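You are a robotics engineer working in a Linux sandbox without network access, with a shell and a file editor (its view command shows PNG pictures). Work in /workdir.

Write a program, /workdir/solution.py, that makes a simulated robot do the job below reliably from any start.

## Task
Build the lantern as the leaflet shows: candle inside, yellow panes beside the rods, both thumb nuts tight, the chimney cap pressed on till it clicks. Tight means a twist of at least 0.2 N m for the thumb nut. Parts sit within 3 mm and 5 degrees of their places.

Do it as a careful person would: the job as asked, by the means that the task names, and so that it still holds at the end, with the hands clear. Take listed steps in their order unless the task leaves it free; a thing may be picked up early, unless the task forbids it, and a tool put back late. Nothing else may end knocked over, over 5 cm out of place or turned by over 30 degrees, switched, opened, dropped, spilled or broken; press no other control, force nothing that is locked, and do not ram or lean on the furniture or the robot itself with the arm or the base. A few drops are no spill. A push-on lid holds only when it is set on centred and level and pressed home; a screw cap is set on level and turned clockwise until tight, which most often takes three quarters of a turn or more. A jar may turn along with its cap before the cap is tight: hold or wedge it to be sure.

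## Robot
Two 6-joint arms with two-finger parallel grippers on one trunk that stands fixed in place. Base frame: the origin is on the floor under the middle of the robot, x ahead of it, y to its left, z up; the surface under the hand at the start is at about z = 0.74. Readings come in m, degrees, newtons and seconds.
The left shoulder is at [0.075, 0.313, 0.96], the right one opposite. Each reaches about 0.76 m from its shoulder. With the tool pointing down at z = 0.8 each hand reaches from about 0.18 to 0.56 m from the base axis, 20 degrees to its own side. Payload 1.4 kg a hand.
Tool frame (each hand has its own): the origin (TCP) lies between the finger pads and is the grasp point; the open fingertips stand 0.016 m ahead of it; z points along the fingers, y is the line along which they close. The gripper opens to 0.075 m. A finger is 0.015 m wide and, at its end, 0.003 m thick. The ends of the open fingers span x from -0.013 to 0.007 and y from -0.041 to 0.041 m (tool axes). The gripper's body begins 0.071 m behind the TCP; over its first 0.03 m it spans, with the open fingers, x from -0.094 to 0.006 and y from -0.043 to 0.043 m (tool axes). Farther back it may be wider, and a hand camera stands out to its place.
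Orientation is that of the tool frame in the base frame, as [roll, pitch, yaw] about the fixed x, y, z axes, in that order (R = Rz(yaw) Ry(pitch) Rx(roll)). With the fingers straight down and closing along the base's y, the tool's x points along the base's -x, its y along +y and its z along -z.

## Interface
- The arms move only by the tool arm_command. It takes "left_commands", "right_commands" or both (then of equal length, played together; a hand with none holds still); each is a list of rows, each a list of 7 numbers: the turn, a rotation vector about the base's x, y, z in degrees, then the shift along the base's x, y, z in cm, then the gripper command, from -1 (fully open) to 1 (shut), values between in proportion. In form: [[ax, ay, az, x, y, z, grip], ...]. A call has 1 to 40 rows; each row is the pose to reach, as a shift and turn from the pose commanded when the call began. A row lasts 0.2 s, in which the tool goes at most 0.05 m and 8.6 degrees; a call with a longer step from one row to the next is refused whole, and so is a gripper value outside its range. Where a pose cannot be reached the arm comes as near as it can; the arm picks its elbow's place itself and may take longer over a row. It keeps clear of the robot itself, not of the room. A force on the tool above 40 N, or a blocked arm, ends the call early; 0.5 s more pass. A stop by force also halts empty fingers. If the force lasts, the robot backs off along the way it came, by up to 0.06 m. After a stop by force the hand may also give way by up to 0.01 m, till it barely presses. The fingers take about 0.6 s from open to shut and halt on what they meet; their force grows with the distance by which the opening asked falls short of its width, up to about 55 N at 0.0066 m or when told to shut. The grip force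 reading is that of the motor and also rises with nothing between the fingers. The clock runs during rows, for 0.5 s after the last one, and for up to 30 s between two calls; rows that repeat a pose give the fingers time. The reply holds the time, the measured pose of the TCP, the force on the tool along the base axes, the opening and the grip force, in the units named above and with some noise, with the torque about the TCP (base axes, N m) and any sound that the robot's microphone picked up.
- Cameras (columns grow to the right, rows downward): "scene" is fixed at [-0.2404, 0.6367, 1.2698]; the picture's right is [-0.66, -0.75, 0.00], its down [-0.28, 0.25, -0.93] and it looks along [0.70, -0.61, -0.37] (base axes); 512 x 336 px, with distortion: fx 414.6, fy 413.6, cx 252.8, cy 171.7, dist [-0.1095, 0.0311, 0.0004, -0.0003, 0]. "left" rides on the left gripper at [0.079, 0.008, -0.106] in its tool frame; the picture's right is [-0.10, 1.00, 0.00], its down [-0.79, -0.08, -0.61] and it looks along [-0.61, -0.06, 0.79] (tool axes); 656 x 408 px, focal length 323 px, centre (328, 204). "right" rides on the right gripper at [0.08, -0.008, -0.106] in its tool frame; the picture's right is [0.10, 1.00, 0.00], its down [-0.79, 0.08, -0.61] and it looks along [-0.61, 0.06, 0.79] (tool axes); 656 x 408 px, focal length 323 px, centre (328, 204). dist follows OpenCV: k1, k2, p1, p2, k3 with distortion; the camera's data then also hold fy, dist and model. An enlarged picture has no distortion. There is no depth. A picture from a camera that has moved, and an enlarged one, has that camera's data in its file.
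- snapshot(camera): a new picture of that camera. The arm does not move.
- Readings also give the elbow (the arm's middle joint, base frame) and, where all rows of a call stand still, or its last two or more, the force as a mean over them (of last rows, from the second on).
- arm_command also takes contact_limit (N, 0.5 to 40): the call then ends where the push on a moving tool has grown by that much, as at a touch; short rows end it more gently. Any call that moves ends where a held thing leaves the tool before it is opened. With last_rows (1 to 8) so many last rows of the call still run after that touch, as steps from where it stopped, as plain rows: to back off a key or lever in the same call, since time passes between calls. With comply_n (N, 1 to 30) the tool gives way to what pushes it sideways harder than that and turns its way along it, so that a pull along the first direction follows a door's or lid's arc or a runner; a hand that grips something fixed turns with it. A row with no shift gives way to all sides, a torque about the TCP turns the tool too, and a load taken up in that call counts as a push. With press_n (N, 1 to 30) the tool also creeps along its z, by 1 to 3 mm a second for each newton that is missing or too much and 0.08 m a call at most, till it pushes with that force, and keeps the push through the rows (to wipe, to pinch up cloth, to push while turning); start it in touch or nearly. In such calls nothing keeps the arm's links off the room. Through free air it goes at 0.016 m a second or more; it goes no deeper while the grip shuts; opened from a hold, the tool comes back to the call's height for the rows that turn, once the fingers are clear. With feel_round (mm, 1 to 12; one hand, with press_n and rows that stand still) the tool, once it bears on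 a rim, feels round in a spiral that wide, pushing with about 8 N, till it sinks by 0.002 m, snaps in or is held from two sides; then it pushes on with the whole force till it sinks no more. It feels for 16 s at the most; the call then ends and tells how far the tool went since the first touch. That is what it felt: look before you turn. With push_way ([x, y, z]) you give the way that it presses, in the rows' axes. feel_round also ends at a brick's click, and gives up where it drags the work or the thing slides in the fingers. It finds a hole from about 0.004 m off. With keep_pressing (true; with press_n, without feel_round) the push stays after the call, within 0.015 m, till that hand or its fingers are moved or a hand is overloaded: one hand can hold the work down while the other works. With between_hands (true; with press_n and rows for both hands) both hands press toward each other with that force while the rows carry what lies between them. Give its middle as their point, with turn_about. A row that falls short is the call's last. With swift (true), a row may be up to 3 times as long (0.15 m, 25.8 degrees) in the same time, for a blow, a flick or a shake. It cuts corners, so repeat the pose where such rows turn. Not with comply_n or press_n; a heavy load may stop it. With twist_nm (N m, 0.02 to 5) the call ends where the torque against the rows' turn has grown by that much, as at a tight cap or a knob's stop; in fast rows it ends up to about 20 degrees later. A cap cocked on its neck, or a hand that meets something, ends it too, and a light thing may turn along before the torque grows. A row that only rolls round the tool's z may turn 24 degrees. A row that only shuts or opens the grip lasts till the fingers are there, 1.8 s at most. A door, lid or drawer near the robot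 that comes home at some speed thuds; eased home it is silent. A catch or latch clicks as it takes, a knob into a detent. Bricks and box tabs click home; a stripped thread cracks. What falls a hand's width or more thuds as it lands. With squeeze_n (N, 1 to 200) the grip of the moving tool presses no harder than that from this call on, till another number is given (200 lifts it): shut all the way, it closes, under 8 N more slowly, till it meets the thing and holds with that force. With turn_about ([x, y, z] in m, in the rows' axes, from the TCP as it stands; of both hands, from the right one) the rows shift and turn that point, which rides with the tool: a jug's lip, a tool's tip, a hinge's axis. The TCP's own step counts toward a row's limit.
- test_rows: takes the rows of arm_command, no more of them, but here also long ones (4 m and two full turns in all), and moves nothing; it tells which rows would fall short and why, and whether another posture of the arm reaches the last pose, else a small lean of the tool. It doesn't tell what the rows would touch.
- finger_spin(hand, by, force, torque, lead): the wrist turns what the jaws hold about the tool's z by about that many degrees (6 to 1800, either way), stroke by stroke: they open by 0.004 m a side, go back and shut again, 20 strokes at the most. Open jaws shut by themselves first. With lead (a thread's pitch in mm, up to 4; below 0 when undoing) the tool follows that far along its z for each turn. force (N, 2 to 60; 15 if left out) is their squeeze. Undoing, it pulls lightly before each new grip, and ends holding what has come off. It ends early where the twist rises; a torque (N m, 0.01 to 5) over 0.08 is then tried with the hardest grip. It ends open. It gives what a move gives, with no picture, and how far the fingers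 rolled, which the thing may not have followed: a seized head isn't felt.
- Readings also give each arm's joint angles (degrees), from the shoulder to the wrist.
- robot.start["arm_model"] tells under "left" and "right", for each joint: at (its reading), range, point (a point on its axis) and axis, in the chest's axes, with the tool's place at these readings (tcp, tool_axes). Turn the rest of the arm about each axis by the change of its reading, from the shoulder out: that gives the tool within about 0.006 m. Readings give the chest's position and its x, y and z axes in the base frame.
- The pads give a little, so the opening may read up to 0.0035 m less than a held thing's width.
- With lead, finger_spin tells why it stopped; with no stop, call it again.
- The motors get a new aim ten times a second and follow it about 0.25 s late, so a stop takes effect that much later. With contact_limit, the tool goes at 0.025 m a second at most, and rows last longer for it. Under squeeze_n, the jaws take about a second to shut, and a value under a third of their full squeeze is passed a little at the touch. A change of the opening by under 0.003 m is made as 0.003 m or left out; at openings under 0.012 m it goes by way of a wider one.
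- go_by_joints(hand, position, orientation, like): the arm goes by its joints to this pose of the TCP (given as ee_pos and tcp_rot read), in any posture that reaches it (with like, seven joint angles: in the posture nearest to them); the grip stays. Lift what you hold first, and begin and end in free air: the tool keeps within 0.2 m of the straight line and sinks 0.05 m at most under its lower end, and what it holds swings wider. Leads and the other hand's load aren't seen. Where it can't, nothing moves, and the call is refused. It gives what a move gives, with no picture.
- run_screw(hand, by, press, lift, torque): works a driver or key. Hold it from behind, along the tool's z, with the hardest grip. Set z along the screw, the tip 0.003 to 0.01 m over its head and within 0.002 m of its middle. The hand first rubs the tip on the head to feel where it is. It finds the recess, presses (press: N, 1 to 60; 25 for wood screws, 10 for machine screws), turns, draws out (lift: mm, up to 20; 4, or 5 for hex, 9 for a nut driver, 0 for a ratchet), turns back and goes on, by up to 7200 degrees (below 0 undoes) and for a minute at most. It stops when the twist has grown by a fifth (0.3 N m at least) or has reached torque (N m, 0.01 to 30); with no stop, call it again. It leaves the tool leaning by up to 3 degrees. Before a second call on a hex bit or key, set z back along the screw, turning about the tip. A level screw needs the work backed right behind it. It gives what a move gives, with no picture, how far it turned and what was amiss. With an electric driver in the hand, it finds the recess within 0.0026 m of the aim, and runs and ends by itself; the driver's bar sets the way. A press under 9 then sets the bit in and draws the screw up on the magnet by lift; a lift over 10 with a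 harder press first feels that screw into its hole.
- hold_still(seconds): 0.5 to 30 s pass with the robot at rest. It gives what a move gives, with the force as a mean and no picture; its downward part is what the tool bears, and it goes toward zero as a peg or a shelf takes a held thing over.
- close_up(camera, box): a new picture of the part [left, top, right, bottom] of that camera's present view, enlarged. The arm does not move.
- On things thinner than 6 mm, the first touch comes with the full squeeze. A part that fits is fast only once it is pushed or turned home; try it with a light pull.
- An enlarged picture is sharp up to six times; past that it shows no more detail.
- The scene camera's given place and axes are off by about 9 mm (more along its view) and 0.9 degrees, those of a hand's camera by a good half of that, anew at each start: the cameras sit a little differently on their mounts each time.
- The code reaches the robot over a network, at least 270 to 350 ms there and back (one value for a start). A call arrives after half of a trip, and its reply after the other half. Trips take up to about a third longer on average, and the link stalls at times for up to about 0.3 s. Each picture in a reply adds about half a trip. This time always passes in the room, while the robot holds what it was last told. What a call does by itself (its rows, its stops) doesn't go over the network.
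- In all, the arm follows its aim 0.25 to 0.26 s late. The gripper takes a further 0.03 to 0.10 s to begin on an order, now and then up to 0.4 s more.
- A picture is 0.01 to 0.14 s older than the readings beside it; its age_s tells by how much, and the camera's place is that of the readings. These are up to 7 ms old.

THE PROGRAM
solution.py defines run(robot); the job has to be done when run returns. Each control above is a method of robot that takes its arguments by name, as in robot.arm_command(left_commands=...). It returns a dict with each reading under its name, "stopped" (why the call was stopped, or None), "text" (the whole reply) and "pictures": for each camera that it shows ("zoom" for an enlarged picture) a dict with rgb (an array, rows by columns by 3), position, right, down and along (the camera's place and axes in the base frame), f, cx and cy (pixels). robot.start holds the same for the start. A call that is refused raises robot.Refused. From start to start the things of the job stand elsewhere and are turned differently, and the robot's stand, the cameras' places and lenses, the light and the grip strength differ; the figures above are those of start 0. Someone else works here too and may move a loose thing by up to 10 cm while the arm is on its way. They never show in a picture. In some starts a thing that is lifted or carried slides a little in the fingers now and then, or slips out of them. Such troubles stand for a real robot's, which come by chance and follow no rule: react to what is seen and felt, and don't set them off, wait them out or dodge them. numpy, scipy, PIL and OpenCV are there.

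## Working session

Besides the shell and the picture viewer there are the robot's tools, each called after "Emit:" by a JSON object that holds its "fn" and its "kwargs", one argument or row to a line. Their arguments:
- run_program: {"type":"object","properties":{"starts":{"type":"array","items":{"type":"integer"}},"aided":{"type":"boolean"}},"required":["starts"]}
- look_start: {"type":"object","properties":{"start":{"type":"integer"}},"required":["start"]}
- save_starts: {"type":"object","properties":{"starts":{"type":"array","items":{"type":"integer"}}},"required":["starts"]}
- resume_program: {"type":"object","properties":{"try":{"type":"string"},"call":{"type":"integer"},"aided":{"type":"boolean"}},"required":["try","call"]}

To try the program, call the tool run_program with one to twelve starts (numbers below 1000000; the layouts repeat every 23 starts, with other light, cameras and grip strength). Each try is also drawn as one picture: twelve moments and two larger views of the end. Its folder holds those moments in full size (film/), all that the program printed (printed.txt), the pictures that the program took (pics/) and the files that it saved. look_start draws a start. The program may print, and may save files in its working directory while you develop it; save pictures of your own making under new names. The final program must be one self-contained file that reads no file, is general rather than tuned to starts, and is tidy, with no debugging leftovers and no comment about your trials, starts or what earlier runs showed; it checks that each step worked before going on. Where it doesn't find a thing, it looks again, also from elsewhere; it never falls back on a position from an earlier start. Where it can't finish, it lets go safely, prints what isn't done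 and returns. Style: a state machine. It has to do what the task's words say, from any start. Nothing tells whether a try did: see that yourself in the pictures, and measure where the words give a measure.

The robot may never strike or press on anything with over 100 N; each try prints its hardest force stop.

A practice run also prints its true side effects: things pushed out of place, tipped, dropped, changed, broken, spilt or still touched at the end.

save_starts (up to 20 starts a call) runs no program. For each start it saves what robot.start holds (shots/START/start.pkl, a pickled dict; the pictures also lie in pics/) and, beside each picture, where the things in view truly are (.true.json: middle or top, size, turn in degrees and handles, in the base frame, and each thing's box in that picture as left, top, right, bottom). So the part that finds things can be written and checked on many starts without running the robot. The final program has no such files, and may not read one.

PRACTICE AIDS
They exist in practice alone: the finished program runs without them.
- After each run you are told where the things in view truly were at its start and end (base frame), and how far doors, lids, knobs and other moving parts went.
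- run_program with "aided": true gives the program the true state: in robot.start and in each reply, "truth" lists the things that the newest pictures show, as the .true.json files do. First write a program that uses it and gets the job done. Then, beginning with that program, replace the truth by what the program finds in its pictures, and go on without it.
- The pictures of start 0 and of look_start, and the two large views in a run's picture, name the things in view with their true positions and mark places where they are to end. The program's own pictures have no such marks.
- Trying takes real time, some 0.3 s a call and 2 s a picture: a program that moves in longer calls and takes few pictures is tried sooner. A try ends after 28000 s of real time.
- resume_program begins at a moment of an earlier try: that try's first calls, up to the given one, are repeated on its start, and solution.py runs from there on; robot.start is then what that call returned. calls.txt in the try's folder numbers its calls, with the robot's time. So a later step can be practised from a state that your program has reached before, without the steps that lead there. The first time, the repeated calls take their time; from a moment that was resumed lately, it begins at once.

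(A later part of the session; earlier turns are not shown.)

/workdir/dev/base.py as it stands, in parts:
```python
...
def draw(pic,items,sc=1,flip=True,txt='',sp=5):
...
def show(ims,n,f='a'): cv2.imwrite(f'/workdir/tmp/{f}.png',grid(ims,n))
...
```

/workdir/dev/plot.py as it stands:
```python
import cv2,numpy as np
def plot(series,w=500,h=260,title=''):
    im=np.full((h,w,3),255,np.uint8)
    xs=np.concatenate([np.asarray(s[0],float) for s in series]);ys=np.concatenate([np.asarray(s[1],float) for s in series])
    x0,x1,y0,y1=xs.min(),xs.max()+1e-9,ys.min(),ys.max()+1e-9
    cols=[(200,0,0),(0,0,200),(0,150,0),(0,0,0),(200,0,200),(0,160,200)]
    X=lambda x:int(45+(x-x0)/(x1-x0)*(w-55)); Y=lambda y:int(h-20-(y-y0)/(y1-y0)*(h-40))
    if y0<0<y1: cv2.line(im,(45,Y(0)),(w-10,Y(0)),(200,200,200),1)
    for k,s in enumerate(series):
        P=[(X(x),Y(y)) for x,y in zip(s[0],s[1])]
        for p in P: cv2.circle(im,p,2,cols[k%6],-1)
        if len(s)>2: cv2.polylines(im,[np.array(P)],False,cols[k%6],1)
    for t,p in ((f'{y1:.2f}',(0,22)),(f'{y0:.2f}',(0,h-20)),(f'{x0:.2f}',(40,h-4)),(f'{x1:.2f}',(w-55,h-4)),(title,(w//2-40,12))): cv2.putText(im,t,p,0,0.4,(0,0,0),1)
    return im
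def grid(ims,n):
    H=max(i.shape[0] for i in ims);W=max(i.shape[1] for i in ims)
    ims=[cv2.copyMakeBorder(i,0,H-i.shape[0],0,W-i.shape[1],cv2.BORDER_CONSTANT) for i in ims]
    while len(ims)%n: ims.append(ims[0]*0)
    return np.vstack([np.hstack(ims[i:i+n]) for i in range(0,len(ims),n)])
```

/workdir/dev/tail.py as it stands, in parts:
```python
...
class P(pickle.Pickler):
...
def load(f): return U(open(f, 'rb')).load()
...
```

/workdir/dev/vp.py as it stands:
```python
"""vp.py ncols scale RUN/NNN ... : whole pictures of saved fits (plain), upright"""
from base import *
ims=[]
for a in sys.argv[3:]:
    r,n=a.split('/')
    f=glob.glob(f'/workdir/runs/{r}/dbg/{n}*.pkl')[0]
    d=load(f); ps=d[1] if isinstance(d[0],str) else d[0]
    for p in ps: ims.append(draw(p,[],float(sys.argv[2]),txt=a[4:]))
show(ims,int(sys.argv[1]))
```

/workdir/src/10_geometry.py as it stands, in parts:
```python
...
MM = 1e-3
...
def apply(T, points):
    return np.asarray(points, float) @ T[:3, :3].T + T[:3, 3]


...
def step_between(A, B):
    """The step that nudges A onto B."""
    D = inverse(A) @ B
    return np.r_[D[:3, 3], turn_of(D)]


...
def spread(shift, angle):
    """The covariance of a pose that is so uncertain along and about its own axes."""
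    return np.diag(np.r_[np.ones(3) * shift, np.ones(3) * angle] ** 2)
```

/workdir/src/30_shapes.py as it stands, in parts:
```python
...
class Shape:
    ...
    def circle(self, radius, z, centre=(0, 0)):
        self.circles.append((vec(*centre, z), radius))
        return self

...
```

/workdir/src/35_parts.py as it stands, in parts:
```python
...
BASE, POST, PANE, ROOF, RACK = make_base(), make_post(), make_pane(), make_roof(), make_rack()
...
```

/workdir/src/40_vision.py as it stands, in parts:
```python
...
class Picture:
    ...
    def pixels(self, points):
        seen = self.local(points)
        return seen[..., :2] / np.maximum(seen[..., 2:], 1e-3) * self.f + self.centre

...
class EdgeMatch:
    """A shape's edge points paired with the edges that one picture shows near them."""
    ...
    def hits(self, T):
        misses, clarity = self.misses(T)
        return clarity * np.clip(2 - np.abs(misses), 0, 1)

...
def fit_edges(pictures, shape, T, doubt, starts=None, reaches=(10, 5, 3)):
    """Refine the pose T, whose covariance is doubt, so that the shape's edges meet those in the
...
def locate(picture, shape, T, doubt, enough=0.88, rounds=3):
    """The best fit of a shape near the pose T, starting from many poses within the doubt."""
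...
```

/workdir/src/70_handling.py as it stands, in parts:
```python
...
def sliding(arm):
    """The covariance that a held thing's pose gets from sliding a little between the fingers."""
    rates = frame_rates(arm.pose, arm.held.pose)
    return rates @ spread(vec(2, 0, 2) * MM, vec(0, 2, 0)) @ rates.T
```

```bash
cd /workdir/dev; python3 vp.py 2 0.9 058_start309/234 058_start309/235 058_start309/241 058_start309/243; grep -a -E "^#(22[6-9]|23[0-9]) " ../runs/058_start309/replies.txt | cut -c1-330
```

```text
#226 close_up {'camera': 'left', 'box': [222.2892320782272, 0.0, 656.0, 269.74694102451724]} 1.51 times; it has an f, cx and cy of its own
#227 arm_command {'left_commands': 15} t: 488.4 | left_ee_pos: [0.5173, 0.2882, 0.8423] | left_tcp_rot: [-178.5, 10.5, -97.4] | left_force: [-1.0, -0.3, -0.1] | left_moment: [0.0, -0.04, 0.01] | left_opening: 0.0246 | left_gripper_force: 0.1 | left_joint angles: [-0.2, 44.7, 0.0, 72.8, 59.5, 100.2, 81.9] | right_ee_pos: [0.2828,
#228 arm_command {'left_commands': 1, 'squeeze_n': 25} t: 491.0 | left_ee_pos: [0.5169, 0.2882, 0.8423] | left_tcp_rot: [-178.5, 10.5, -97.5] | left_force: [0.1, 0.1, 0.0] | left_moment: [-0.01, -0.04, 0.02] | left_opening: 0.0025 | left_gripper_force: 24.0 | left_joint angles: [-0.2, 44.7, 0.0, 72.8, 59.6, 100.2, 81.9] | right_
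#229 arm_command {'left_commands': 2} t: 492.3 | left_ee_pos: [0.5169, 0.2882, 0.8423] | left_tcp_rot: [-178.5, 10.5, -97.5] | left_force: [-0.5, -0.3, 0.1] | left_mean force: [-0.25, -0.18, 0.18] | left_moment: [-0.01, -0.07, 0.02] | left_opening: 0.0025 | left_gripper_force: 24.7 | left_joint angles: [-0.2, 44.7, 0.0, 72.8, 59
#230 arm_command {'left_commands': 6} t: 494.4 | left_ee_pos: [0.5171, 0.287, 0.8779] | left_tcp_rot: [-178.5, 10.6, -97.6] | left_force: [-7.8, 0.9, -3.2] | left_moment: [-0.02, -0.08, -0.04] | left_opening: 0.0022 | left_gripper_force: 22.0 | left_joint angles: [0.0, 43.0, 0.0, 67.5, 66.5, 100.3, 82.0] | right_ee_pos: [0.2828,
#231 arm_command {'right_commands': 14} t: 499.0 | left_ee_pos: [0.5174, 0.2876, 0.8786] | left_tcp_rot: [-178.4, 10.6, -97.5] | left_force: [-0.1, -0.3, -2.2] | left_moment: [-0.03, -0.02, -0.03] | left_opening: 0.0022 | left_gripper_force: 22.4 | left_joint angles: [-0.1, 43.0, 0.0, 67.4, 66.6, 100.3, 82.0] | right_ee_pos: [0.
#232 arm_command {'left_commands': 40} t: 508.6 | left_ee_pos: [0.2528, -0.0051, 1.0124] | left_tcp_rot: [-173.9, 13.8, 110.5] | left_force: [2.3, -1.7, 3.7] | left_moment: [0.05, -0.01, 0.09] | left_opening: 0.0022 | left_gripper_force: 21.7 | left_joint angles: [55.1, 18.7, 0.0, 74.6, 74.8, 80.7, -14.1] | right_ee_pos: [0.2199
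#233 arm_command {'left_commands': 9} t: 511.2 | left_ee_pos: [0.2336, -0.0132, 0.9806] | left_tcp_rot: [178.3, 12.1, 75.0] | left_force: [2.7, -4.1, 2.4] | left_moment: [0.0, 0.14, 0.24] | left_opening: 0.0022 | left_gripper_force: 23.1 | left_joint angles: [62.4, 16.6, 0.0, 84.4, 68.8, 83.1, -41.8] | right_ee_pos: [0.2199, -0.
#234 close_up {'camera': 'right', 'box': [252.01296201890568, 0.0, 593.7635061463235, 212.55216768900377]} 1.92 times; it has an f, cx and cy of its own
#235 close_up {'camera': 'left', 'box': [151.0116070651816, 0.0, 646.463356844509, 308.1468199847036]} 1.32 times; it has an f, cx and cy of its own
#236 arm_command {'left_commands': 25} t: 519.1 | left_ee_pos: [0.2499, 0.0407, 0.9965] | left_tcp_rot: [-179.5, 11.8, 91.8] | left_force: [-0.2, 0.0, -0.4] | left_moment: [-0.02, 0.01, 0.04] | left_opening: 0.0 | left_gripper_force: 44.1 | left_joint angles: [54.5, 10.0, 0.0, 88.9, 71.5, 83.1, -33.2] | right_ee_pos: [0.22, -0.1
#237 arm_command {'left_commands': 2} t: 520.4 | left_ee_pos: [0.2499, 0.0411, 0.9978] | left_tcp_rot: [-179.5, 11.8, 91.9] | left_force: [-1.3, 2.1, -1.0] | left_moment: [-0.02, 0.0, 0.02] | left_opening: 0.0 | left_gripper_force: 43.6 | left_joint angles: [54.4, 10.0, 0.0, 88.6, 71.8, 83.1, -33.2] | right_ee_pos: [0.22, -0.169
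#238 arm_command {'left_commands': 1} t: 521.9 | left_ee_pos: [0.2497, 0.0411, 0.9978] | left_tcp_rot: [-179.6, 11.7, 91.8] | left_force: [0.7, -0.9, 0.4] | left_moment: [0.01, 0.01, 0.01] | left_opening: 0.0151 | left_gripper_force: 0.0 | left_joint angles: [54.5, 10.0, 0.0, 88.6, 71.8, 83.2, -33.2] | right_ee_pos: [0.22, -0.16
#239 arm_command {'left_commands': 6} t: 524.0 | left_ee_pos: [0.2521, 0.0496, 1.0402] | left_tcp_rot: [-179.4, 11.4, 92.1] | left_force: [-2.1, 1.2, -1.5] | left_moment: [-0.03, 0.0, 0.0] | left_opening: 0.0151 | left_gripper_force: 0.1 | left_joint angles: [53.3, 10.9, 0.0, 77.8, 82.3, 83.1, -34.1] | right_ee_pos: [0.22, -0.16
```

View /workdir/tmp/a.png

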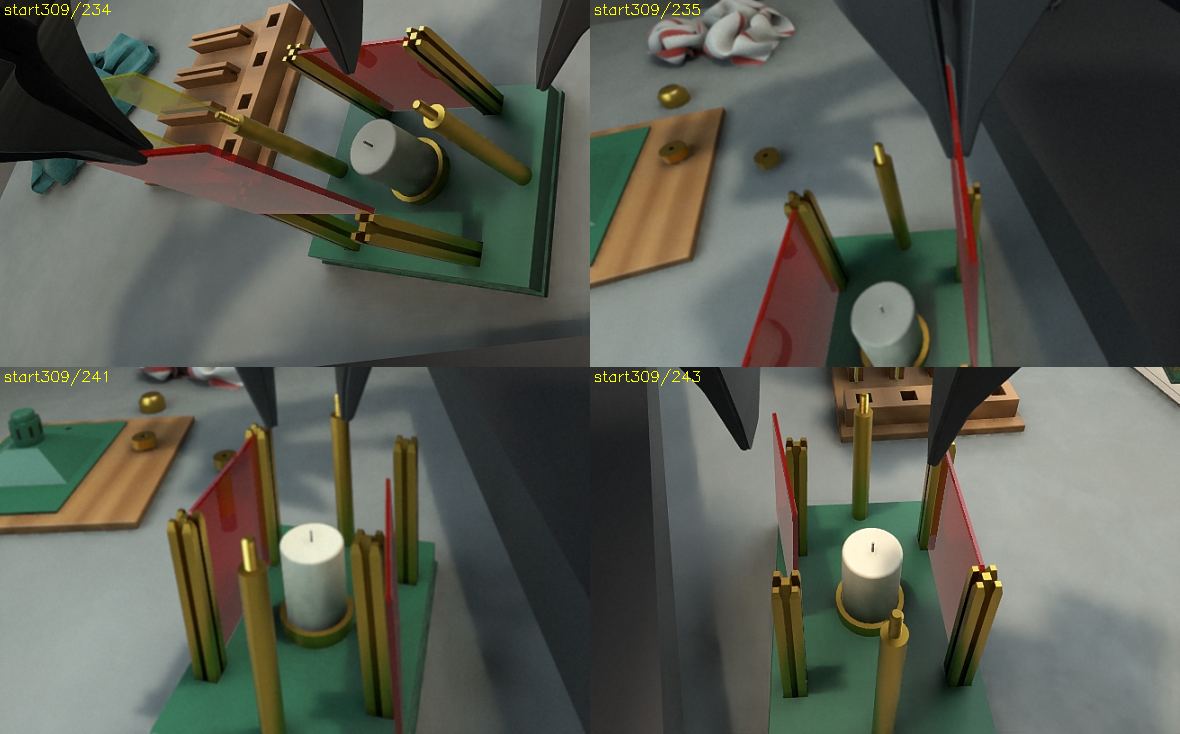

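```bash
cd /workdir; cat src/40_vision.py; cat dev/base.py; awk '$1>=243 && $1<=290' runs/058_start309/trace.txt | cut -c1-260
```

```text
# ---------------------------------------------------------------- pictures

LINEAR = ((np.arange(256) / 255) ** 2.2).astype(np.float32)
EDGE_FLOOR = 0.025
DIRECTIONS = 8
PAD = 64

Blocker = namedtuple("Blocker", "shape pose margin")
Fit = namedtuple("Fit", "pose info share count")


class Picture:
    """A picture of a hand camera; place is the camera's pose and slack how far that may be off."""

    def __init__(self, data, place, slack=1.5 * MM):
        self.rgb = np.ascontiguousarray(np.asarray(data["rgb"])[:, :, :3])
        self.f = float(data["f"])
        self.centre = vec(data["cx"] - 0.5, data["cy"] - 0.5)
        self.size = vec(*self.rgb.shape[1::-1])
        self.place, self.slack, self.blockers = place, slack, []
        self.clear = np.ones(self.rgb.shape[:2], np.uint8)
        self.fields = {}
        r, g, b = cv2.split(cv2.GaussianBlur(cv2.LUT(self.rgb, LINEAR), (0, 0), 0.8))
        self.tones = cv2.merge([(r + g + b) / 3, 1.2 * (r - g), 0.7 * ((r + g) / 2 - b)])
        self.brightness = cv2.GaussianBlur(self.tones[:, :, 0], (0, 0), 1.0) + 0.02

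    @property
    def eye(self):
        return self.place[:3, 3]

    def local(self, points):
        return (np.asarray(points, float) - self.eye) @ self.place[:3, :3]

    def pixels(self, points):
        seen = self.local(points)
        return seen[..., :2] / np.maximum(seen[..., 2:], 1e-3) * self.f + self.centre

    def rays(self, pixels):
        flat = (np.asarray(pixels, float) - self.centre) / self.f
        return np.concatenate([flat, np.ones_like(flat[..., :1])], axis=-1) @ self.place[:3, :3].T

    def at_height(self, pixels, z):
        rays = self.rays(pixels)
        return self.eye + rays * (z - self.eye[2]) / np.minimum(rays[..., 2:], -1e-3)

    def outline(self, shape, T):
        """The pixels that a shape covers."""
        mask = np.zeros_like(self.clear)
        for corners, _ in shape.solids:
            pixels = self.pixels(apply(T, corners)).clip(-2e4, 2e4)
            cv2.fillConvexPoly(mask, cv2.convexHull(pixels.round().astype(np.int32)), 1)
        return mask

    def mask_out(self, shape, T, margin):
        gap = cv2.distanceTransform(1 - self.outline(shape, T), cv2.DIST_L2, 3)
        self.clear[gap < margin] = 0

    def shows(self, pixels):
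        inside = ((pixels > 3) & (pixels < self.size - 4)).all(-1)
        u, v = np.where(inside[:, None], pixels, 0).round().astype(int).T
        return inside & (self.clear[v, u] > 0)

    def edges_near(self, pixels, normals, reach, keep=3):
        """Offsets and strengths of the strongest edges along each normal."""
        pitch = max(0.5, reach / 24)
        offsets = np.arange(-reach - pitch, reach + 1.5 * pitch, pitch)
        along = normals[:, None, ::-1] * (1, -1)
        line = pixels[:, None] + normals[:, None] * offsets[:, None]
        profile = sum(sample(self.tones, line + k * along) for k in (-1.5, 0, 1.5)) / 3
        change = np.linalg.norm(np.gradient(profile, pitch, axis=1), axis=2)
        before, here, after = change[:, :-2], change[:, 1:-1], change[:, 2:]
        strength = here / sample(self.brightness, line[:, 1:-1])
        peak = (here > before) & (here >= after) & (strength > EDGE_FLOOR)
        peak &= strength > 0.2 * strength.max(1, keepdims=True)
        bend = np.minimum(before - 2 * here + after, -1e-9)
        place = offsets[1:-1] + 0.5 * pitch * (before - after) / bend
        best = np.argsort(-strength * peak, axis=1)[:, :keep]
        return (np.take_along_axis(np.where(peak, place, 1e6), best, 1),
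                np.take_along_axis(strength, best, 1))

    @cached_property
    def colours(self):
        """A mask for each material's colour."""
        r, g, b = cv2.split(np.log(cv2.GaussianBlur(self.rgb, (0, 0), 0.8).astype(np.float32) + 6))
        red, yellow = r - g + 0.03, g - b - 0.02
        brass = (yellow - np.maximum(red, 0) > 0.25) & (red > -0.2)
        grey = (np.abs(red - 0.02) < 0.17) & (np.abs(yellow - 0.05) < 0.17)
        weight = (grey & (self.clear > 0)).astype(np.float32)
        window = (int(self.f / 4),) * 2
        table = cv2.blur(g * weight, window) / (cv2.blur(weight, window) + 1e-6)
        return {"green": (red < -0.17) & (yellow > 0.03),
                "brass": brass,
                "wood": (red > 0.14) & (yellow > 0.12) & ~brass & (red - yellow < 0.2),
                "red": (red > 0.15) & (red - yellow > 0.22),
                "grey": grey,
                "white": grey & (g > table + 0.14)}

    def redness(self, points):
        colours = sample(self.rgb, self.pixels(points)[None])[0] + 6.0
        return float(np.median(np.log(colours[:, 0] / colours[:, 1])))

    def unclaimed(self, but=None):
        """The pixels that neither the fingers nor any known thing, but for one shape, may cover."""
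        outlines = (self.outline(other.shape, other.pose) for other in self.blockers if other.shape is not but)
        return cv2.dilate(sum(outlines, 1 - self.clear), np.ones((9, 9), np.uint8)) == 0

    def coloured(self, shape, T, colours, within):
        """The share of a shape's pixels within a mask that have one of the colours."""
        inside = (self.outline(shape, T) > 0) & within
        fitting = np.any([self.colours[colour][inside] for colour in colours], axis=0)
        return fitting.sum() / (inside.sum() + 10)

    @cached_property
    def edges(self):
        """Strength (0 to 1) and direction of the edge at each pixel."""
        gx = cv2.Sobel(self.tones, cv2.CV_32F, 1, 0, scale=1 / 8)
        gy = cv2.Sobel(self.tones, cv2.CV_32F, 0, 1, scale=1 / 8)
        xx, yy, xy = (np.einsum("ijk,ijk->ij", a, b) for a, b in ((gx, gx), (gy, gy), (gx, gy)))
        strength = np.sqrt(xx + yy) / self.brightness
        strength = np.clip((strength - EDGE_FLOOR) / (3 * EDGE_FLOOR), 0, 1) * self.clear
        return strength, np.arctan2(2 * xy, xx - yy)

    def field(self, scale):
        """For each direction a shrunken map that is high on its edges and zero on average."""
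        if scale not in self.fields:
            strength, doubled = self.edges
            maps = []
            for k in range(DIRECTIONS):
                m = strength * np.clip(3 * np.cos(doubled - 2 * np.pi * k / DIRECTIONS) - 1.6, 0, 1)
                if scale > 1:
                    m = cv2.dilate(m, np.ones((scale, scale), np.uint8))
                    m = cv2.resize(m, None, fx=1 / scale, fy=1 / scale, interpolation=cv2.INTER_AREA)
                m = cv2.GaussianBlur(m, (0, 0), 0.7) - 0.7 * cv2.blur(m, (11, 11))
                maps.append(np.pad(m, 2 * PAD))
            self.fields[scale] = np.array(maps, np.float32)
        return self.fields[scale]


def sample(image, pixels):
    return cv2.remap(image, pixels.astype(np.float32), None, cv2.INTER_LINEAR,
                     borderMode=cv2.BORDER_REPLICATE)


def hidden(eye, points, blockers):
    """Which of the points something hides."""
    covered = np.zeros(len(points), bool)
    for other in blockers:
        back = inverse(other.pose)
        covered |= other.shape.hides(apply(back, eye), apply(back, points), other.margin)
    return covered


def facing_edges(picture, shape, T, spacing=6.0):
    """Points and directions (in the shape's frame) of the edges that nothing hides."""
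    eye = apply(inverse(T), picture.eye)
    points, ways = shape.samples(eye, spacing * length(shape.middle - eye) / picture.f)
    beyond = points + (points - eye) * (shape.smooth & (points[:, 2:] > 0))
    keep = ~shape.hides(eye, beyond, -0.12 * MM) & (picture.local(apply(T, points))[:, 2] > 0.02)
    keep &= np.abs((ways * unit(points - eye)).sum(1)) < 0.985
    points, ways = points[keep], ways[keep]
    keep = ~hidden(picture.eye, apply(T, points), picture.blockers)
    return points[keep], ways[keep]


def edge_pixels(picture, T, points, ways):
    pixels = picture.pixels(apply(T, points))
    along = unit(picture.pixels(apply(T, points + 1e-4 * ways)) - pixels + 1e-12)
    return pixels, along[:, ::-1] * (1, -1)


def search(picture, shape, guesses, reach, scale=2, keep_height=True):
    """Slide each guessed pose over the picture by up to reach pixels; gives (score, pose) each."""
    span = int(np.clip(reach / scale, 1, PAD))
    windows = sliding_window_view(picture.field(scale), (2 * span + 1,) * 2, axis=(1, 2))
    found = []
    for T in guesses:
        points, ways = facing_edges(picture, shape, T, spacing=3.0 * scale)
        pixels, normals = edge_pixels(picture, T, points, ways)
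        near = ((pixels > -span * scale) & (pixels < picture.size + (span - 2) * scale)).all(1)
        if near.sum() < 8:
            found.append((0.0, T))
            continue
        u, v = ((pixels[near] + 0.5) / scale + 2 * PAD - span).astype(int).T
        k = np.round(np.arctan2(*normals[near].T[::-1]) / np.pi * DIRECTIONS).astype(int)
        scores = windows[k % DIRECTIONS, v, u].sum(0) / len(points)
        row, column = np.unravel_index(scores.argmax(), scores.shape)
        middle = apply(T, shape.middle)
        pixel = picture.pixels(middle) + (vec(column, row) - span) * scale
        if keep_height:
            moved = shifted(T, picture.at_height(pixel, middle[2]) - middle)
        else:
            moved = turned(T, swing(middle - picture.eye, picture.rays(pixel)), picture.eye)
        found.append((float(scores.max()), moved))
    return found


def best_first(found):
    return sorted(found, key=lambda entry: -entry[0])


class EdgeMatch:
    """A shape's edge points paired with the edges that one picture shows near them."""

    def __init__(self, picture, shape, T, reach):
        points, ways = facing_edges(picture, shape, T)
        pixels, normals = edge_pixels(picture, T, points, ways)
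        shown = picture.shows(pixels)
        self.picture, self.points, self.normals = picture, points[shown], normals[shown]
        self.targets = self.strengths = np.zeros((0, 1))
        if shown.any():
            offsets, self.strengths = picture.edges_near(pixels[shown], self.normals, reach)
            self.targets = (pixels * normals).sum(1)[shown, None] + offsets

    def misses(self, T):
        """For each point the distance to the nearest edge, and how clear that edge is."""
        here = (self.picture.pixels(apply(T, self.points)) * self.normals).sum(1)
        gaps = self.targets - here[:, None]
        nearest = np.arange(len(gaps)), np.abs(gaps).argmin(1)
        return gaps[nearest], np.minimum(self.strengths[nearest] / (3 * EDGE_FLOOR), 1)

    def hits(self, T):
        misses, clarity = self.misses(T)
        return clarity * np.clip(2 - np.abs(misses), 0, 1)

    def rates(self, T):
        """Pixels that each point moves along its normal for a unit step of the pose."""
        seen = self.picture.local(apply(T, self.points))
        inward = -(self.normals * seen[:, :2]).sum(1) / seen[:, 2]
        push = np.column_stack([self.normals, inward]) * self.picture.f / seen[:, 2:]
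        push = push @ self.picture.place[:3, :3].T @ T[:3, :3]
        return np.hstack([push, np.radians(np.cross(self.points, push))])

    def equations(self, T, width):
        rates, (misses, clarity) = self.rates(T), self.misses(T)
        weights = clarity / (1 + (misses / width) ** 2) ** 2 / max(width, 1.5) ** 2
        return rates.T @ (rates * weights[:, None]), rates.T @ (weights * misses)


def firmness(picture, shape, T):
    """How firmly a picture binds a pose, given its camera's slack and the doubt in its depth."""
    sight = apply(inverse(T), picture.eye) - shape.middle
    doubt = spread(picture.slack, 0.1 + 100 * picture.slack)
    doubt[:3, :3] += np.outer(sight, sight) * (0.12 * MM / shape.radius) ** 2
    return np.linalg.inv(doubt)


def fit_edges(pictures, shape, T, doubt, starts=None, reaches=(10, 5, 3)):
    """Refine the pose T, whose covariance is doubt, so that the shape's edges meet those in the
    pictures; starts may tell for each picture about where it shows the shape."""
    prior, stiffness = T, np.linalg.inv(doubt)
    firm = [firmness(picture, shape, T) for picture in pictures]
    slips = [step_between(T, start) for start in starts or [T] * len(pictures)]
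    for reach in reaches:
        matches = [EdgeMatch(picture, shape, nudged(T, slip), reach)
                   for picture, slip in zip(pictures, slips)]
        for width in np.geomspace(reach * 0.7, max(0.7, reach * 0.2), 5):
            info, pull, parts = np.zeros((6, 6)), stiffness @ step_between(T, prior), []
            for match, slip, C in zip(matches, slips, firm):
                H, b = match.equations(nudged(T, slip), width)
                give, b = np.linalg.inv(H + C), b + H @ slip
                info, pull = info + C @ give @ H, pull + C @ give @ b
                parts.append((give @ b, give @ H))
            step = np.linalg.solve(info + stiffness, pull)
            T, slips = nudged(T, step), [a - B @ step for a, B in parts]
    hits = np.concatenate([m.hits(nudged(T, slip)) for m, slip in zip(matches, slips)])
    return Fit(T, info, float(hits.sum() / max(len(hits), 1)), len(hits))


def locate(picture, shape, T, doubt, enough=0.88, rounds=3):
    """The best fit of a shape near the pose T, starting from many poses within the doubt."""
    best = fit_edges([picture], shape, T, doubt, reaches=(10, 6, 4, 3))
    steps = np.random.default_rng(0).standard_normal((rounds, 24, 6)) @ np.linalg.cholesky(doubt).T
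    middle = apply(T, shape.middle)
    scatter = picture.pixels([apply(nudged(T, step), shape.middle) for step in steps[0]])
    reach = np.clip(3.2 * (scatter - picture.pixels(middle)).std(0).max(), 8, 150)
    scale = int(np.clip(shape.radius * picture.f / length(middle - picture.eye) / 40, 1, 4))
    for number, batch in enumerate(steps):
        if best.share > enough:
            break
        centre = best.pose if number % 2 else T
        guesses = [nudged(centre, step * (0.5 if number % 2 else 1.3)) for step in batch]
        aim = apply(centre, shape.middle) - picture.eye
        guesses = [turned(G, swing(apply(G, shape.middle) - picture.eye, aim), picture.eye)
                   for G in [centre, *guesses]]
        for _, start in best_first(search(picture, shape, guesses, reach, scale, False))[:3]:
            fit = fit_edges([picture], shape, T, doubt, [start], (3 * scale + 2, 2 * scale + 2, 4, 3))
            best = max(best, fit, key=lambda f: merit(f, T, doubt))
    return best


def lengthwise(pictures, shape, T):
    """The pose T of a long shape, slid along its z axis to where its ends fit best too."""
    def share(P):
        hits = np.concatenate([EdgeMatch(picture, shape, P, 3).hits(P) for picture in pictures])
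        return hits.sum() / (len(hits) + 1)
    return max((T @ pose(Z * z * MM) for z in np.arange(-24, 25, 1.5)), key=share)


def merit(fit, T, doubt):
    """A fit's share, less a little if it is far from what was expected or rests on few edges."""
    step = step_between(T, fit.pose)
    return fit.share - 0.002 * step @ np.linalg.solve(doubt, step) - 3 / (fit.count + 3)


def gain_map(picture, colour, spot, loss):
    """1 where a picture shows the colour and -loss where it shows another, if no known thing is there."""
    gain = np.where(picture.colours[colour], 1, -loss) * picture.unclaimed(RACK)
    gain = cv2.GaussianBlur(gain.astype(np.float32), (0, 0), 4 * MM * picture.f / length(spot - picture.eye))
    return np.pad(gain[1:-1, 1:-1], 1)


def post_axis(pictures, spot):
    """The middle and direction with which a post near a spot covers the most unclaimed brass."""
    gains = [gain_map(picture, "brass", spot, 0.5) for picture in pictures]
    axes, chance, half = np.tile([spot, 0 * Z], (20000, 1, 1)), np.random.default_rng(0), POST.extent[2]
    for size in np.geomspace(1, 0.01, 12):
        axes += chance.normal(size=axes.shape) * size * [[0.8 * half], [1]]
        axes[:, 1] = unit(axes[:, 1])
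        axes[:, 0, 2] = np.maximum(axes[:, 0, 2], TABLE + half * np.abs(axes[:, 1, 2]))
        points, covered = axes[:, :1] + axes[:, 1:] * np.linspace(-half, half, 21)[:, None], 1
        for picture, gain in zip(pictures, gains):
            across = np.linalg.norm(np.cross(axes[:, 1], unit(spot - picture.eye)), axis=1)
            covered *= 1 + across * sample(gain, picture.pixels(points)).mean(1)
        axes = axes[np.argsort(-covered)[:len(axes) // 20]].repeat(20, axis=0)
    return axes[0]


def post_fits(pictures, spot):
    """Fits of a post that has fallen anyhow near a spot, rolled one way after the other."""
    middle, way = post_axis(pictures, spot)
    doubt = spread(4 * MM, vec(1.5, 1.5, 5))
    for roll in range(0, 90, 15):
        R = swing(Z, way * np.sign(way[2])) @ turn(Z * (heading(way) + roll))
        T = pose(middle - R @ POST.middle, R)
        starts = [lengthwise([picture], POST, locate(picture, POST, T, doubt, 0.8).pose) for picture in pictures]
        fit = fit_edges(pictures, POST, T, doubt, starts, (4, 3, 3))
        yield fit
        if fit.share > 0.9 and fit.count > 250:
            break


def pane_face(pictures, colour, spot):
    """The middle and axes with which a pane near a spot covers the most unclaimed pixels of its colour."""
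    gains, chance = [gain_map(picture, colour, spot, 1) for picture in pictures], np.random.default_rng(0)
    grid = PANE.extent * [(x, 0, z) for x, z in itertools.product(np.linspace(-0.89, 0.89, 9), repeat=2)]
    middles, turns = np.tile(spot, (12000, 1)), Rotation.identity(12000)
    for size in np.geomspace(1, 0.02, 14):
        middles += chance.normal(size=middles.shape) * size * (0.03, 0.03, 0.02)
        turns *= Rotation.from_rotvec(chance.normal(size=middles.shape) * size)
        R = turns.as_matrix()
        middles[:, 2] = np.maximum(middles[:, 2], TABLE + np.abs(R[:, 2]) @ PANE.extent)
        points = middles[:, None] + grid @ R.transpose(0, 2, 1)
        covered = sum(np.abs(R[:, :, 1] @ unit(spot - picture.eye)) * sample(gain, picture.pixels(points)).mean(1)
                      for picture, gain in zip(pictures, gains))
        best = np.argsort(-covered)[:len(middles) // 20].repeat(20)
        middles, turns = middles[best], turns[best]
    return middles[0], turns[0].as_matrix()


def pane_fits(pictures, colour, spot):
    """Fits of a pane that has fallen anyhow near a spot, the one way round and the other."""
    middle, axes = pane_face(pictures, colour, spot)
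    doubt = spread(5 * MM, 4)
    for R in sorted((axes @ turn(Y * spin) for spin in range(0, 360, 90)), key=lean_of)[:2]:
        T = pose(middle - R @ PANE.middle, R)
        starts = [locate(picture, PANE, T, doubt, 0.8).pose for picture in pictures]
        yield fit_edges(pictures, PANE, T, doubt, starts, (6, 4, 3))
import glob,pickle,json,sys,os,time
for _f in sorted(glob.glob('/workdir/src/*.py')): exec(compile(open(_f).read(),_f,'exec'))
sys.path.insert(0,'/workdir/dev')
from plot import plot,grid
np.set_printoptions(precision=4,suppress=True,linewidth=200)
def campose(p): return pose(p['position'],Rotation.from_matrix(np.c_[p['right'],p['down'],p['along']]).as_matrix())
def loadpic(run,k):
    f=glob.glob(f'/workdir/runs/{run}/pics/{k:03d}_*.png')[0]
    d=json.load(open(f[:-4]+'.json')); d['rgb']=cv2.imread(f)[:,:,::-1].copy(); return d
def pic(run,k,slack=.002):
    d=loadpic(run,k); return Picture(d,campose(d),slack)
def draw(pic,items,sc=1,flip=True,txt='',sp=5):
    im=cv2.resize(pic.rgb[:,:,::-1],None,fx=sc,fy=sc,interpolation=cv2.INTER_CUBIC if sc>=1 else cv2.INTER_AREA)
    cols=[(0,0,255),(255,0,255),(255,128,0),(255,255,255),(0,255,255)]
    for i,it in enumerate(items):
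        shape,T=it[:2]; P,W=facing_edges(pic,shape,T,sp/min(sc,1))
        U=pic.pixels(apply(T,P))
        for u in U[pic.shows(U)]: 
            v=(u+0.5)*sc-0.5
            cv2.circle(im,(int(round(v[0]*16)),int(round(v[1]*16))),10,cols[i%5],-1,cv2.LINE_AA,4)
    if flip: im=im[::-1,::-1].copy()
    cv2.putText(im,txt,(3,14),0,0.5,(0,255,255),1)
    return im
def show(ims,n,f='a'): cv2.imwrite(f'/workdir/tmp/{f}.png',grid(ims,n))
def bundle(make,params,views,fixed=(),reaches=(10,6,4,3,2),prior=None,psd=1.0):
    """views: list of [[(picture,key,offset)],T,blockers]; make(key,**params) (mm); fits parameters and poses"""
    names=[k for k in params if k not in fixed]; p0=dict(params)
    for reach in reaches:
        cache={}
        def shp(key,k=None,e=0):
            if (key,k,e) not in cache: cache[key,k,e]=make(key,**({**params,k:params[k]+e} if k else params))
            return cache[key,k,e]
        data=[]
        for vi,(pics,T,others) in enumerate(views):
            for pic,key in pics:
                sh=shp(key); eye=apply(inverse(T),pic.eye); sp=6*length(sh.middle-eye)/pic.f
                P,W=sh.samples(eye,sp); px,n=edge_pixels(pic,T,P,W)
                keep=pic.shows(px)&~sh.hides(eye,2*P-eye if sh.smooth else P,-0.12e-3)&(np.abs((W*unit(P-eye)).sum(1))<.985)
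                for o in others:
                    bk=inverse(o.pose); keep&=~o.shape.hides(apply(bk,pic.eye),apply(bk@T,P),o.margin)
                if not keep.any(): continue
                px,n=px[keep],n[keep]; off,_=pic.edges_near(px,n,reach)
                off=np.take_along_axis(off,np.abs(off).argmin(1)[:,None],1)[:,0]
                m=EdgeMatch.__new__(EdgeMatch); m.picture,m.points,m.normals=pic,P[keep],n
                Jp=m.rates(T); Js=[]
                for k in names:
                    for e in (1e-4,-1e-4):
                        P2,_=shp(key,k,e).samples(eye,sp)
                        if len(P2)==len(P): break
                    Js.append(((pic.pixels(apply(T,P2[keep]))-px)*n).sum(1)/e if len(P2)==len(P) else 0*off)
                ok=np.abs(off)<1e3; data.append((vi,np.c_[Jp,np.array(Js).T][ok],off[ok]))
        nv=6*len(views); x=np.zeros(nv+len(names))
        for it in range(8):
            H=np.diag(np.r_[np.tile(1/np.square(prior[1]) if prior else [1e4]*3+[0.1]*3,len(views)),[1/psd**2]*len(names)]); b=np.zeros(len(x))
            if prior: b[:nv]=np.diag(H)[:nv]*np.concatenate([step_between(v[1],t) for v,t in zip(views,prior[0])])
            R=[]
            for vi,J,r in data:
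                ix=np.r_[6*vi:6*vi+6,nv:len(x)]; e=r-J@x[ix]; R.append(e)
                w=1/(1+(e/max(0.6,reach*0.25))**2)**2; H[np.ix_(ix,ix)]+=J.T@(J*w[:,None]); b[ix]+=J.T@(w*r)
            x=np.linalg.solve(H,b)
        for vi,v in enumerate(views): v[1]=nudged(v[1],x[6*vi:6*vi+6])
        for k,d in zip(names,x[nv:]): params[k]+=d
    sd=np.sqrt(np.diag(np.linalg.inv(H)))[nv:]
    print('median resid %.2f'%np.median(np.abs(np.concatenate(R))),' '.join(f'{k}={params[k]:.2f}({s:.2f})' for k,s in zip(names,sd)))
    return params
exec(compile(open('/workdir/dev/tail.py').read().replace("json.load(open('/workdir/dev/config.json'))","{}"),'tail','exec'))
def rundir(r):
    g=sorted(glob.glob(f'/workdir/runs/{r}*')); return g[-1]
243 t534 anchor share 0.77 n 1235 [[282.7 -17.1 740.5] yaw 75.8 lean 0.1] [-0.87  0.98  0.49  0.06  0.06  0.19] 
243 t534/696/47 ===== find 
247 t545 seen_at red pane share 0.09 n 395 [[517.5 283.1 747.7] yaw 83.9 lean 0.2] [-5.11 -0.27 -1.98  0.04 -0.18 -0.38] 0
256 t568 identify red pane share 0.41 n 75 [[207.9  61.3 772.7] yaw -104.2 lean 88.4]  [(np.float64(0.06), 'red pane', 88), (np.float64(0.05), 'red pane', 49)]
258 t576 candidates ['red pane'] []
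260 t578 candidates ['red pane'] []
262 t583 candidates ['red pane'] []
264 t587 candidates ['red pane'] []
266 t590 candidates ['red pane'] []
268 t592 candidates ['red pane'] []
270 t596 candidates ['red pane'] [(0.05, [455.0, -536.0, 792.0]), (0.04, [386.0, -505.0, 792.0]), (0.03, [437.0, -516.0, 792.0]), (0.03, [392.0, -540.0, 792.0])]
278 t612 identify red pane share 0.31 n 160 [[ 334.6 -388.   784.6] yaw -53.8 lean 41.5]  [(np.float64(0.06), 'red pane', 42), (np.float64(0.04), 'red pane', 60)]
286 t633 identify red pane share 0.48 n 46 [[ 425.  -490.2  899.7] yaw 169.1 lean 80.2]  [(np.float64(0.05), 'red pane', 80), (0.03, 'red pane', 43)]
288 t644 candidates ['red pane'] []
288 t644 TROUBLE find not to be seen: red pane
288 t644/807/62 ===== recover 
288 t644/807/62 ===== find 
```

```bash
cd /workdir/dev; cat > t9.py <<'E'
from base import *
ims=[]
for n in ('234','235','241','243'):
    f=glob.glob(f'/workdir/runs/058_start309/dbg/{n}*.pkl')[0]
    label,pics,shape,fit,more,truth=load(f)
    p=pics[0]
    im=draw(p,[],1.0,flip=False,txt=n)
    m=EdgeMatch(p,shape,fit.pose,3); h=m.hits(fit.pose)
    U=p.pixels(apply(fit.pose,m.points))
    for u,hh in zip(U,h):
        cv2.circle(im,(int(u[0]),int(u[1])),1,(0,255,0) if hh>0.5 else (0,0,255),-1)
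    ims.append(im[::-1,::-1].copy())
show(ims,2)
E
python3 t9.py; grep -ah " anchor share" ../runs/05[48]_start*/trace.txt | awk '{print $5}' | sort -n | awk '{a[NR]=$1} END{for(i=0;i<=20;i++) printf "%s ", a[int(1+(NR-1)*(i/20)^2)]; print NR}'; for r in ../runs/05[48]_start*; do echo $r $(grep -a " anchor share" $r/trace.txt | awk '{print $5}' | sort -n | head -8); done
```

```text
0.00 0.00 0.00 0.73 0.77 0.82 0.85 0.87 0.88 0.90 0.91 0.92 0.93 0.93 0.94 0.95 0.95 0.96 0.96 0.97 1.00 2103
../runs/054_start301 0.00 0.00 0.00 0.00 0.82 0.82 0.85 0.85
../runs/054_start302 0.00 0.81 0.91 0.91 0.91 0.92 0.92 0.92
../runs/054_start303 0.00 0.80 0.83 0.88 0.90 0.90 0.90 0.92
../runs/054_start304 0.00 0.79 0.80 0.82 0.84 0.86 0.86 0.87
../runs/054_start305 0.00 0.00 0.00 0.00 0.79 0.80 0.84 0.85
../runs/054_start306 0.00 0.00 0.00 0.00 0.88 0.90 0.90 0.90
../runs/054_start307 0.00 0.87 0.87 0.88 0.88 0.88 0.88 0.89
../runs/054_start308 0.00 0.00 0.00 0.84 0.86 0.86 0.87 0.88
../runs/058_start309 0.70 0.73 0.76 0.77 0.90 0.90 0.90 0.92
../runs/058_start310 0.00 0.36 0.71 0.71 0.71 0.72 0.72 0.72
../runs/058_start311 0.00 0.86 0.87 0.87 0.88 0.88 0.88 0.88
../runs/058_start312 0.00 0.87 0.87 0.87 0.88 0.88 0.88 0.88
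../runs/058_start313 0.00 0.84 0.86 0.87 0.87 0.87 0.87 0.88
../runs/058_start314 0.81 0.88 0.88 0.88 0.89 0.89 0.90 0.90
../runs/058_start315 0.00 0.00 0.00 0.79 0.81 0.87 0.88 0.89
../runs/058_start316 0.00 0.00 0.00 0.87 0.88 0.91 0.91 0.91
../runs/058_start317 0.00 0.00 0.00 0.00 0.71 0.74 0.76 0.81
../runs/058_start318 0.00 0.87 0.87 0.88 0.89 0.90 0.90 0.90
```

View /workdir/tmp/a.png

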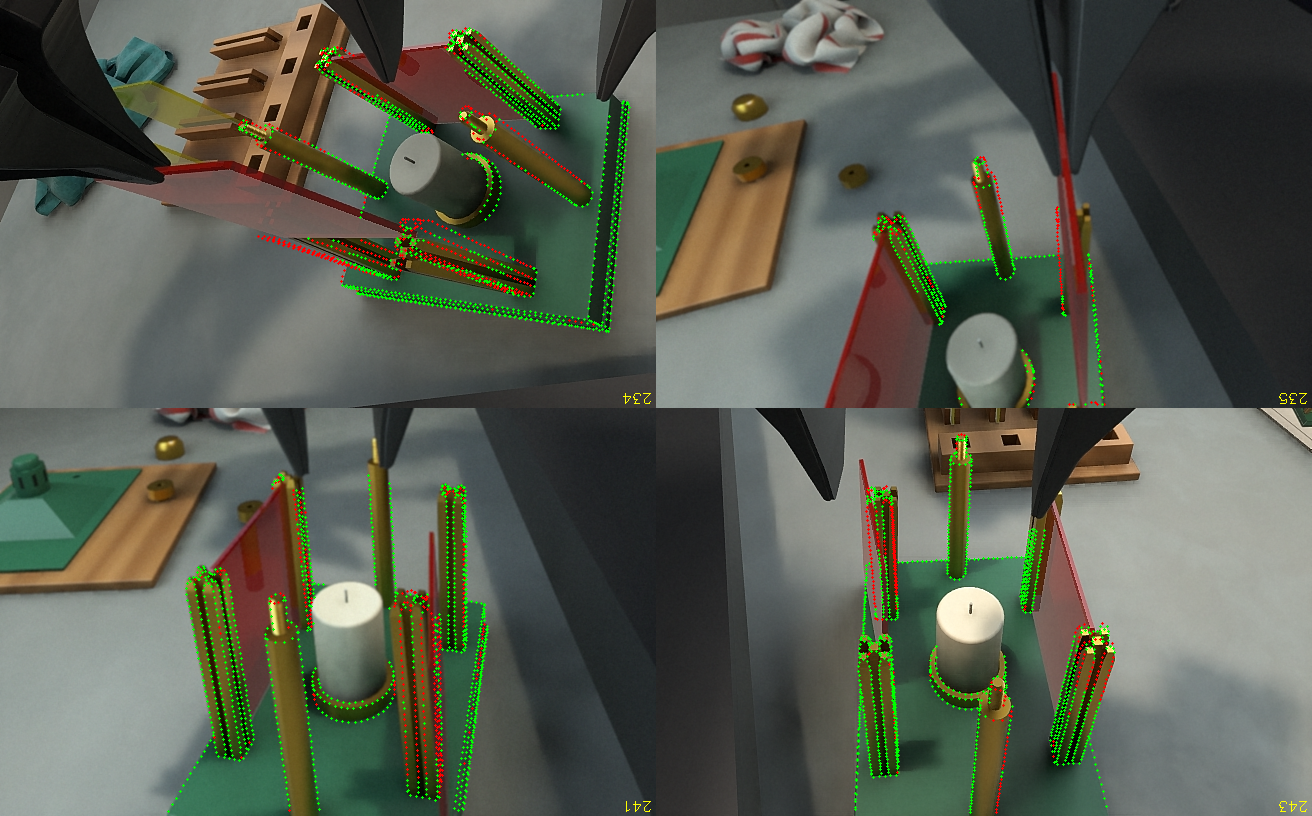

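```bash
cd /workdir/dev; ls ../runs/058_start309/ck | sort -n | awk -F. '$1>220 && $1<245' | xargs; cat > t9.py <<'E'
from base import *
job=load('/workdir/runs/058_start309/ck/235.pkl')
th=job.left.held
print(th.pose, th.local)
ims=[];P=[]
for n in ('234','235'):
    f=glob.glob(f'/workdir/runs/058_start309/dbg/{n}*.pkl')[0]
    label,pics,shape,fit,more,truth=load(f)
    p=pics[0]; p.blockers=[]; P.append(p)
    ims.append(draw(p,[(PANE,th.pose)],1.0,txt=n))
    print(truth)
d=spread(1.5*MM,1)+sliding(job.left)*100
starts=[locate(p,PANE,th.pose,d,0.8).pose for p in P]
fit=fit_edges(P,PANE,th.pose,d,starts,(6,4,3))
print(fit.share,step_between(th.pose,fit.pose))
for p in P: ims.append(draw(p,[(PANE,fit.pose)],1.0))
show(ims,2)
E
python3 t9.py; cat ../src/35_parts.py
```

```text
223.pkl 230.pkl 235.pkl 236.pkl 239.pkl 243.pkl
[[-0.2226  0.9749  0.0034  0.234 ]
 [-0.9749 -0.2226 -0.0037 -0.0041]
 [-0.0029 -0.0041  1.      0.8847]
 [ 0.      0.      0.      1.    ]] [[-0.9848  0.     -0.1736  0.0149]
 [-0.      1.      0.      0.    ]
 [ 0.1736 -0.     -0.9848  0.0916]
 [ 0.      0.      0.      1.    ]]
None
None
0.7358108103357899 [ 0.0178  0.0012 -0.0194  0.5104 -4.4518  0.7877]
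# ---------------------------------------------------------------- the parts
# Each part's frame has its origin in the middle of its underside, with z up.
# The shapes are drawn in millimetres.

TABLE = 0.74
SIDES = (-1, 1)
QUARTERS = list(itertools.product(SIDES, SIDES))
RACK_ROW = (-69, -23, 23, 69)


def make_base():
    shape = Shape().stack([(94, 67, 0), (94, 67, 5)]).stack([(92, 65, 5), (92, 65, 24)])
    for i, j in QUARTERS:
        shape.loop(rectangle(7.4, 7.4, 24, (50 * i, 50 * j)))
    for i in SIDES:
        shape.lathe([(6.5, 24), (6.5, 130)], (80.1 * i, 0))
        shape.lathe([(3, 130), (3, 146)], (80.1 * i, 0), rims=(-1,))
    return shape.lathe([(23, 24), (23, 34)]).circle(19.5, 34).scaled(MM)


def make_post():
    def bar(half, taper, centre):
        tip = half - taper
        shape.stack([(tip, tip, 0), (half, half, 5), (half, half, 119), (tip, tip, 124)], centre)
    shape = Shape()
    bar(3, 0.95, (0, 0))
    for i, j in QUARTERS:
        bar(2.57, 1.08, (4.43 * i, 4.43 * j))
    return shape.scaled(MM)


def make_pane():
    shape = Shape()
    half = (45, 0), (46.5, 2), (46.5, 103), (45, 105)
    rim = [*half, *((-x, z) for x, z in half[::-1])]
    for side in SIDES:
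        shape.loop([vec(x, 1.5 * side, z) for x, z in rim])
    return shape.solid([a for a, _ in shape.lines]).scaled(MM)


def make_roof():
    shape = Shape().stack([(94, 67, 0), (94, 67, 4)]).stack([(48, 56.1, 4), (17, 17, 28.1)])
    shape.lathe([(15, 28.1), (15, 53.8)])
    shape.lathe([(11.5, 53.8), (11.5, 59.5), (10.3, 62.6)], rims=(0, 2))
    return shape.circle(4, 4, (80, 0)).circle(4, 4, (-80, 0)).scaled(MM)


def make_rack():
    shape = Shape().stack([(95, 95, 0), (95, 95, 10)])
    shape.stack([(88, 15.8, 10), (88, 15.8, 34)], (0, -66))
    for x in RACK_ROW:
        shape.loop(rectangle(8, 8, 34, (x, -66)))
        shape.stack([(7.5, 45, 10), (7.5, 45, 30)], (x, 40))
    return shape.scaled(MM)


@lru_cache(maxsize=None)
def make_hand(half, camera=False):
    """The gripper in its tool frame, for half its opening; its edges are those its camera sees."""
    shape = Shape()
    for side in SIDES:
        tip, knuckle, root, outer, heel = (
            [vec(x, side * (y + half), z) for x, y, z in corners] for corners in (
                [(-7.7, -0.2, 14.8), (6, 0, 16), (6, 2.8, 16), (-7.7, 2.7, 14.8)],
                [(6.1, 0.3, -11.4), (6.2, 7.6, -11.4), (-28.5, 1, -11.4), (-28.5, 6, -11.4)],
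                [(8.2, 20, -63.1), (8.2, 4, -63.1), (-66, 2, -55), (-70, 22, -63)],
                [(6.2, 25.2, -53.2)],
                [(-44.7, 1.3, -30.6)]))
        shape.path(heel + tip[:3] + knuckle[1:2] + outer).path(root[:2])
        shape.solid(tip + knuckle).solid(knuckle + outer + root)
    shape.solid(np.vstack([rectangle(51, max(43, half + 25), z, (-44, 0)) for z in (-65, -101)]))
    shape.solid(np.vstack([rectangle(34, 34, z, (-44, 0)) for z in (-101, -250)]))
    if camera:
        lens = pose((80, 0, -106), turn(-Y * 37.5))
        shape.solid(apply(lens, np.vstack([rectangle(22, 30, z) for z in (3, -28)])))
        shape.solid(np.vstack([rectangle(50, 12, z, (40, 0)) for z in (-122, -140)]))
    return shape.scaled(MM)


def hand_shape(opening, camera=False):
    return make_hand(round(opening / MM * 2) / 4, camera)


BASE, POST, PANE, ROOF, RACK = make_base(), make_post(), make_pane(), make_roof(), make_rack()
CANDLE = Shape().lathe([(17.5, 0), (19, 1.6), (19, 58.5), (18.4, 59.8)]).scaled(MM)
NUT = Shape().lathe([(12.8, 5), (12.8, 15.1)]).lathe([(7, 0), (7, 5)])
NUT = NUT.circle(3.3, 0).circle(3.3, 15.1).scaled(MM)
CAP = Shape(smooth=True).lathe([(17, 0), (17, 13.8), (12.2, 20.6), (1, 24)], rims=(0, 1, 2))
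CAP = CAP.circle(11.8, 0).scaled(MM)
FASTENERS, THREAD, PITCH = (NUT, CAP), 6.3 * MM, 1 * MM
BOARD = Shape().stack([(110, 110, 0), (110, 110, 10)]).scaled(MM)
TRUNK = Shape().stack([(60, 120, 885), (60, 120, 1300)]).scaled(MM)
PLATFORM = Shape().stack([(150, 500, 740), (150, 500, 885)]).scaled(MM)

# How a thing looks and how it is held. spin: the turn that leaves it as it was, 0 if it is round;
# leans: the angles at which it may come to rest; weight and squeeze in newtons; hold: the point by
# which it is gripped; sides: the turn between the ways to grip it there; width: its thickness
# there; depth: how far along the fingers that point comes to lie (these in millimetres).
Kind = namedtuple("Kind", "name shape colours spin leans weight squeeze hold sides width depth")
KINDS = {row[0]: Kind(*row) for row in (
    ("base", BASE, ("green",), 180, (0,), 13, 200, (80.1, 0, 84), 15, 13, -3),
    ("rack", RACK, ("wood", "brass", "red"), 360, (0,), 5, 200, (-70, -66, 25), 180, 32, 7),
    ("board", BOARD, ("wood",), 90, (0,), 0, None, None, None, None, None),
    ("candle", CANDLE, ("white", "grey"), 0, (0, 70, 90), 0.6, 25, (0, 0, 40), 15, 38, 6),
    ("post", POST, ("brass",), 90, (0, 90), 1.4, 200, (0, 0, 110), 90, 14, 5),
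    ("red pane", PANE, ("red",), 180, (0,), 0.7, 25, (0, 0, 88), 180, 3, 5),
    ("yellow pane", PANE, ("brass",), 180, (0,), 0.7, 25, (0, 0, 88), 180, 3, 5),
    ("roof", ROOF, ("green",), 180, (0,), 1.7, 200, (0, 0, 41), 10, 30, 8),
    ("nut", NUT, ("brass",), 0, (0, 22, 52, 90, 180), 0.4, 30, (0, 0, 10), 15, 25, 10),
    ("cap", CAP, ("brass",), 0, (0, 20, 35, 90, 160, 180), 0.5, 30, (0, 0, 8), 15, 34, 11))}
```

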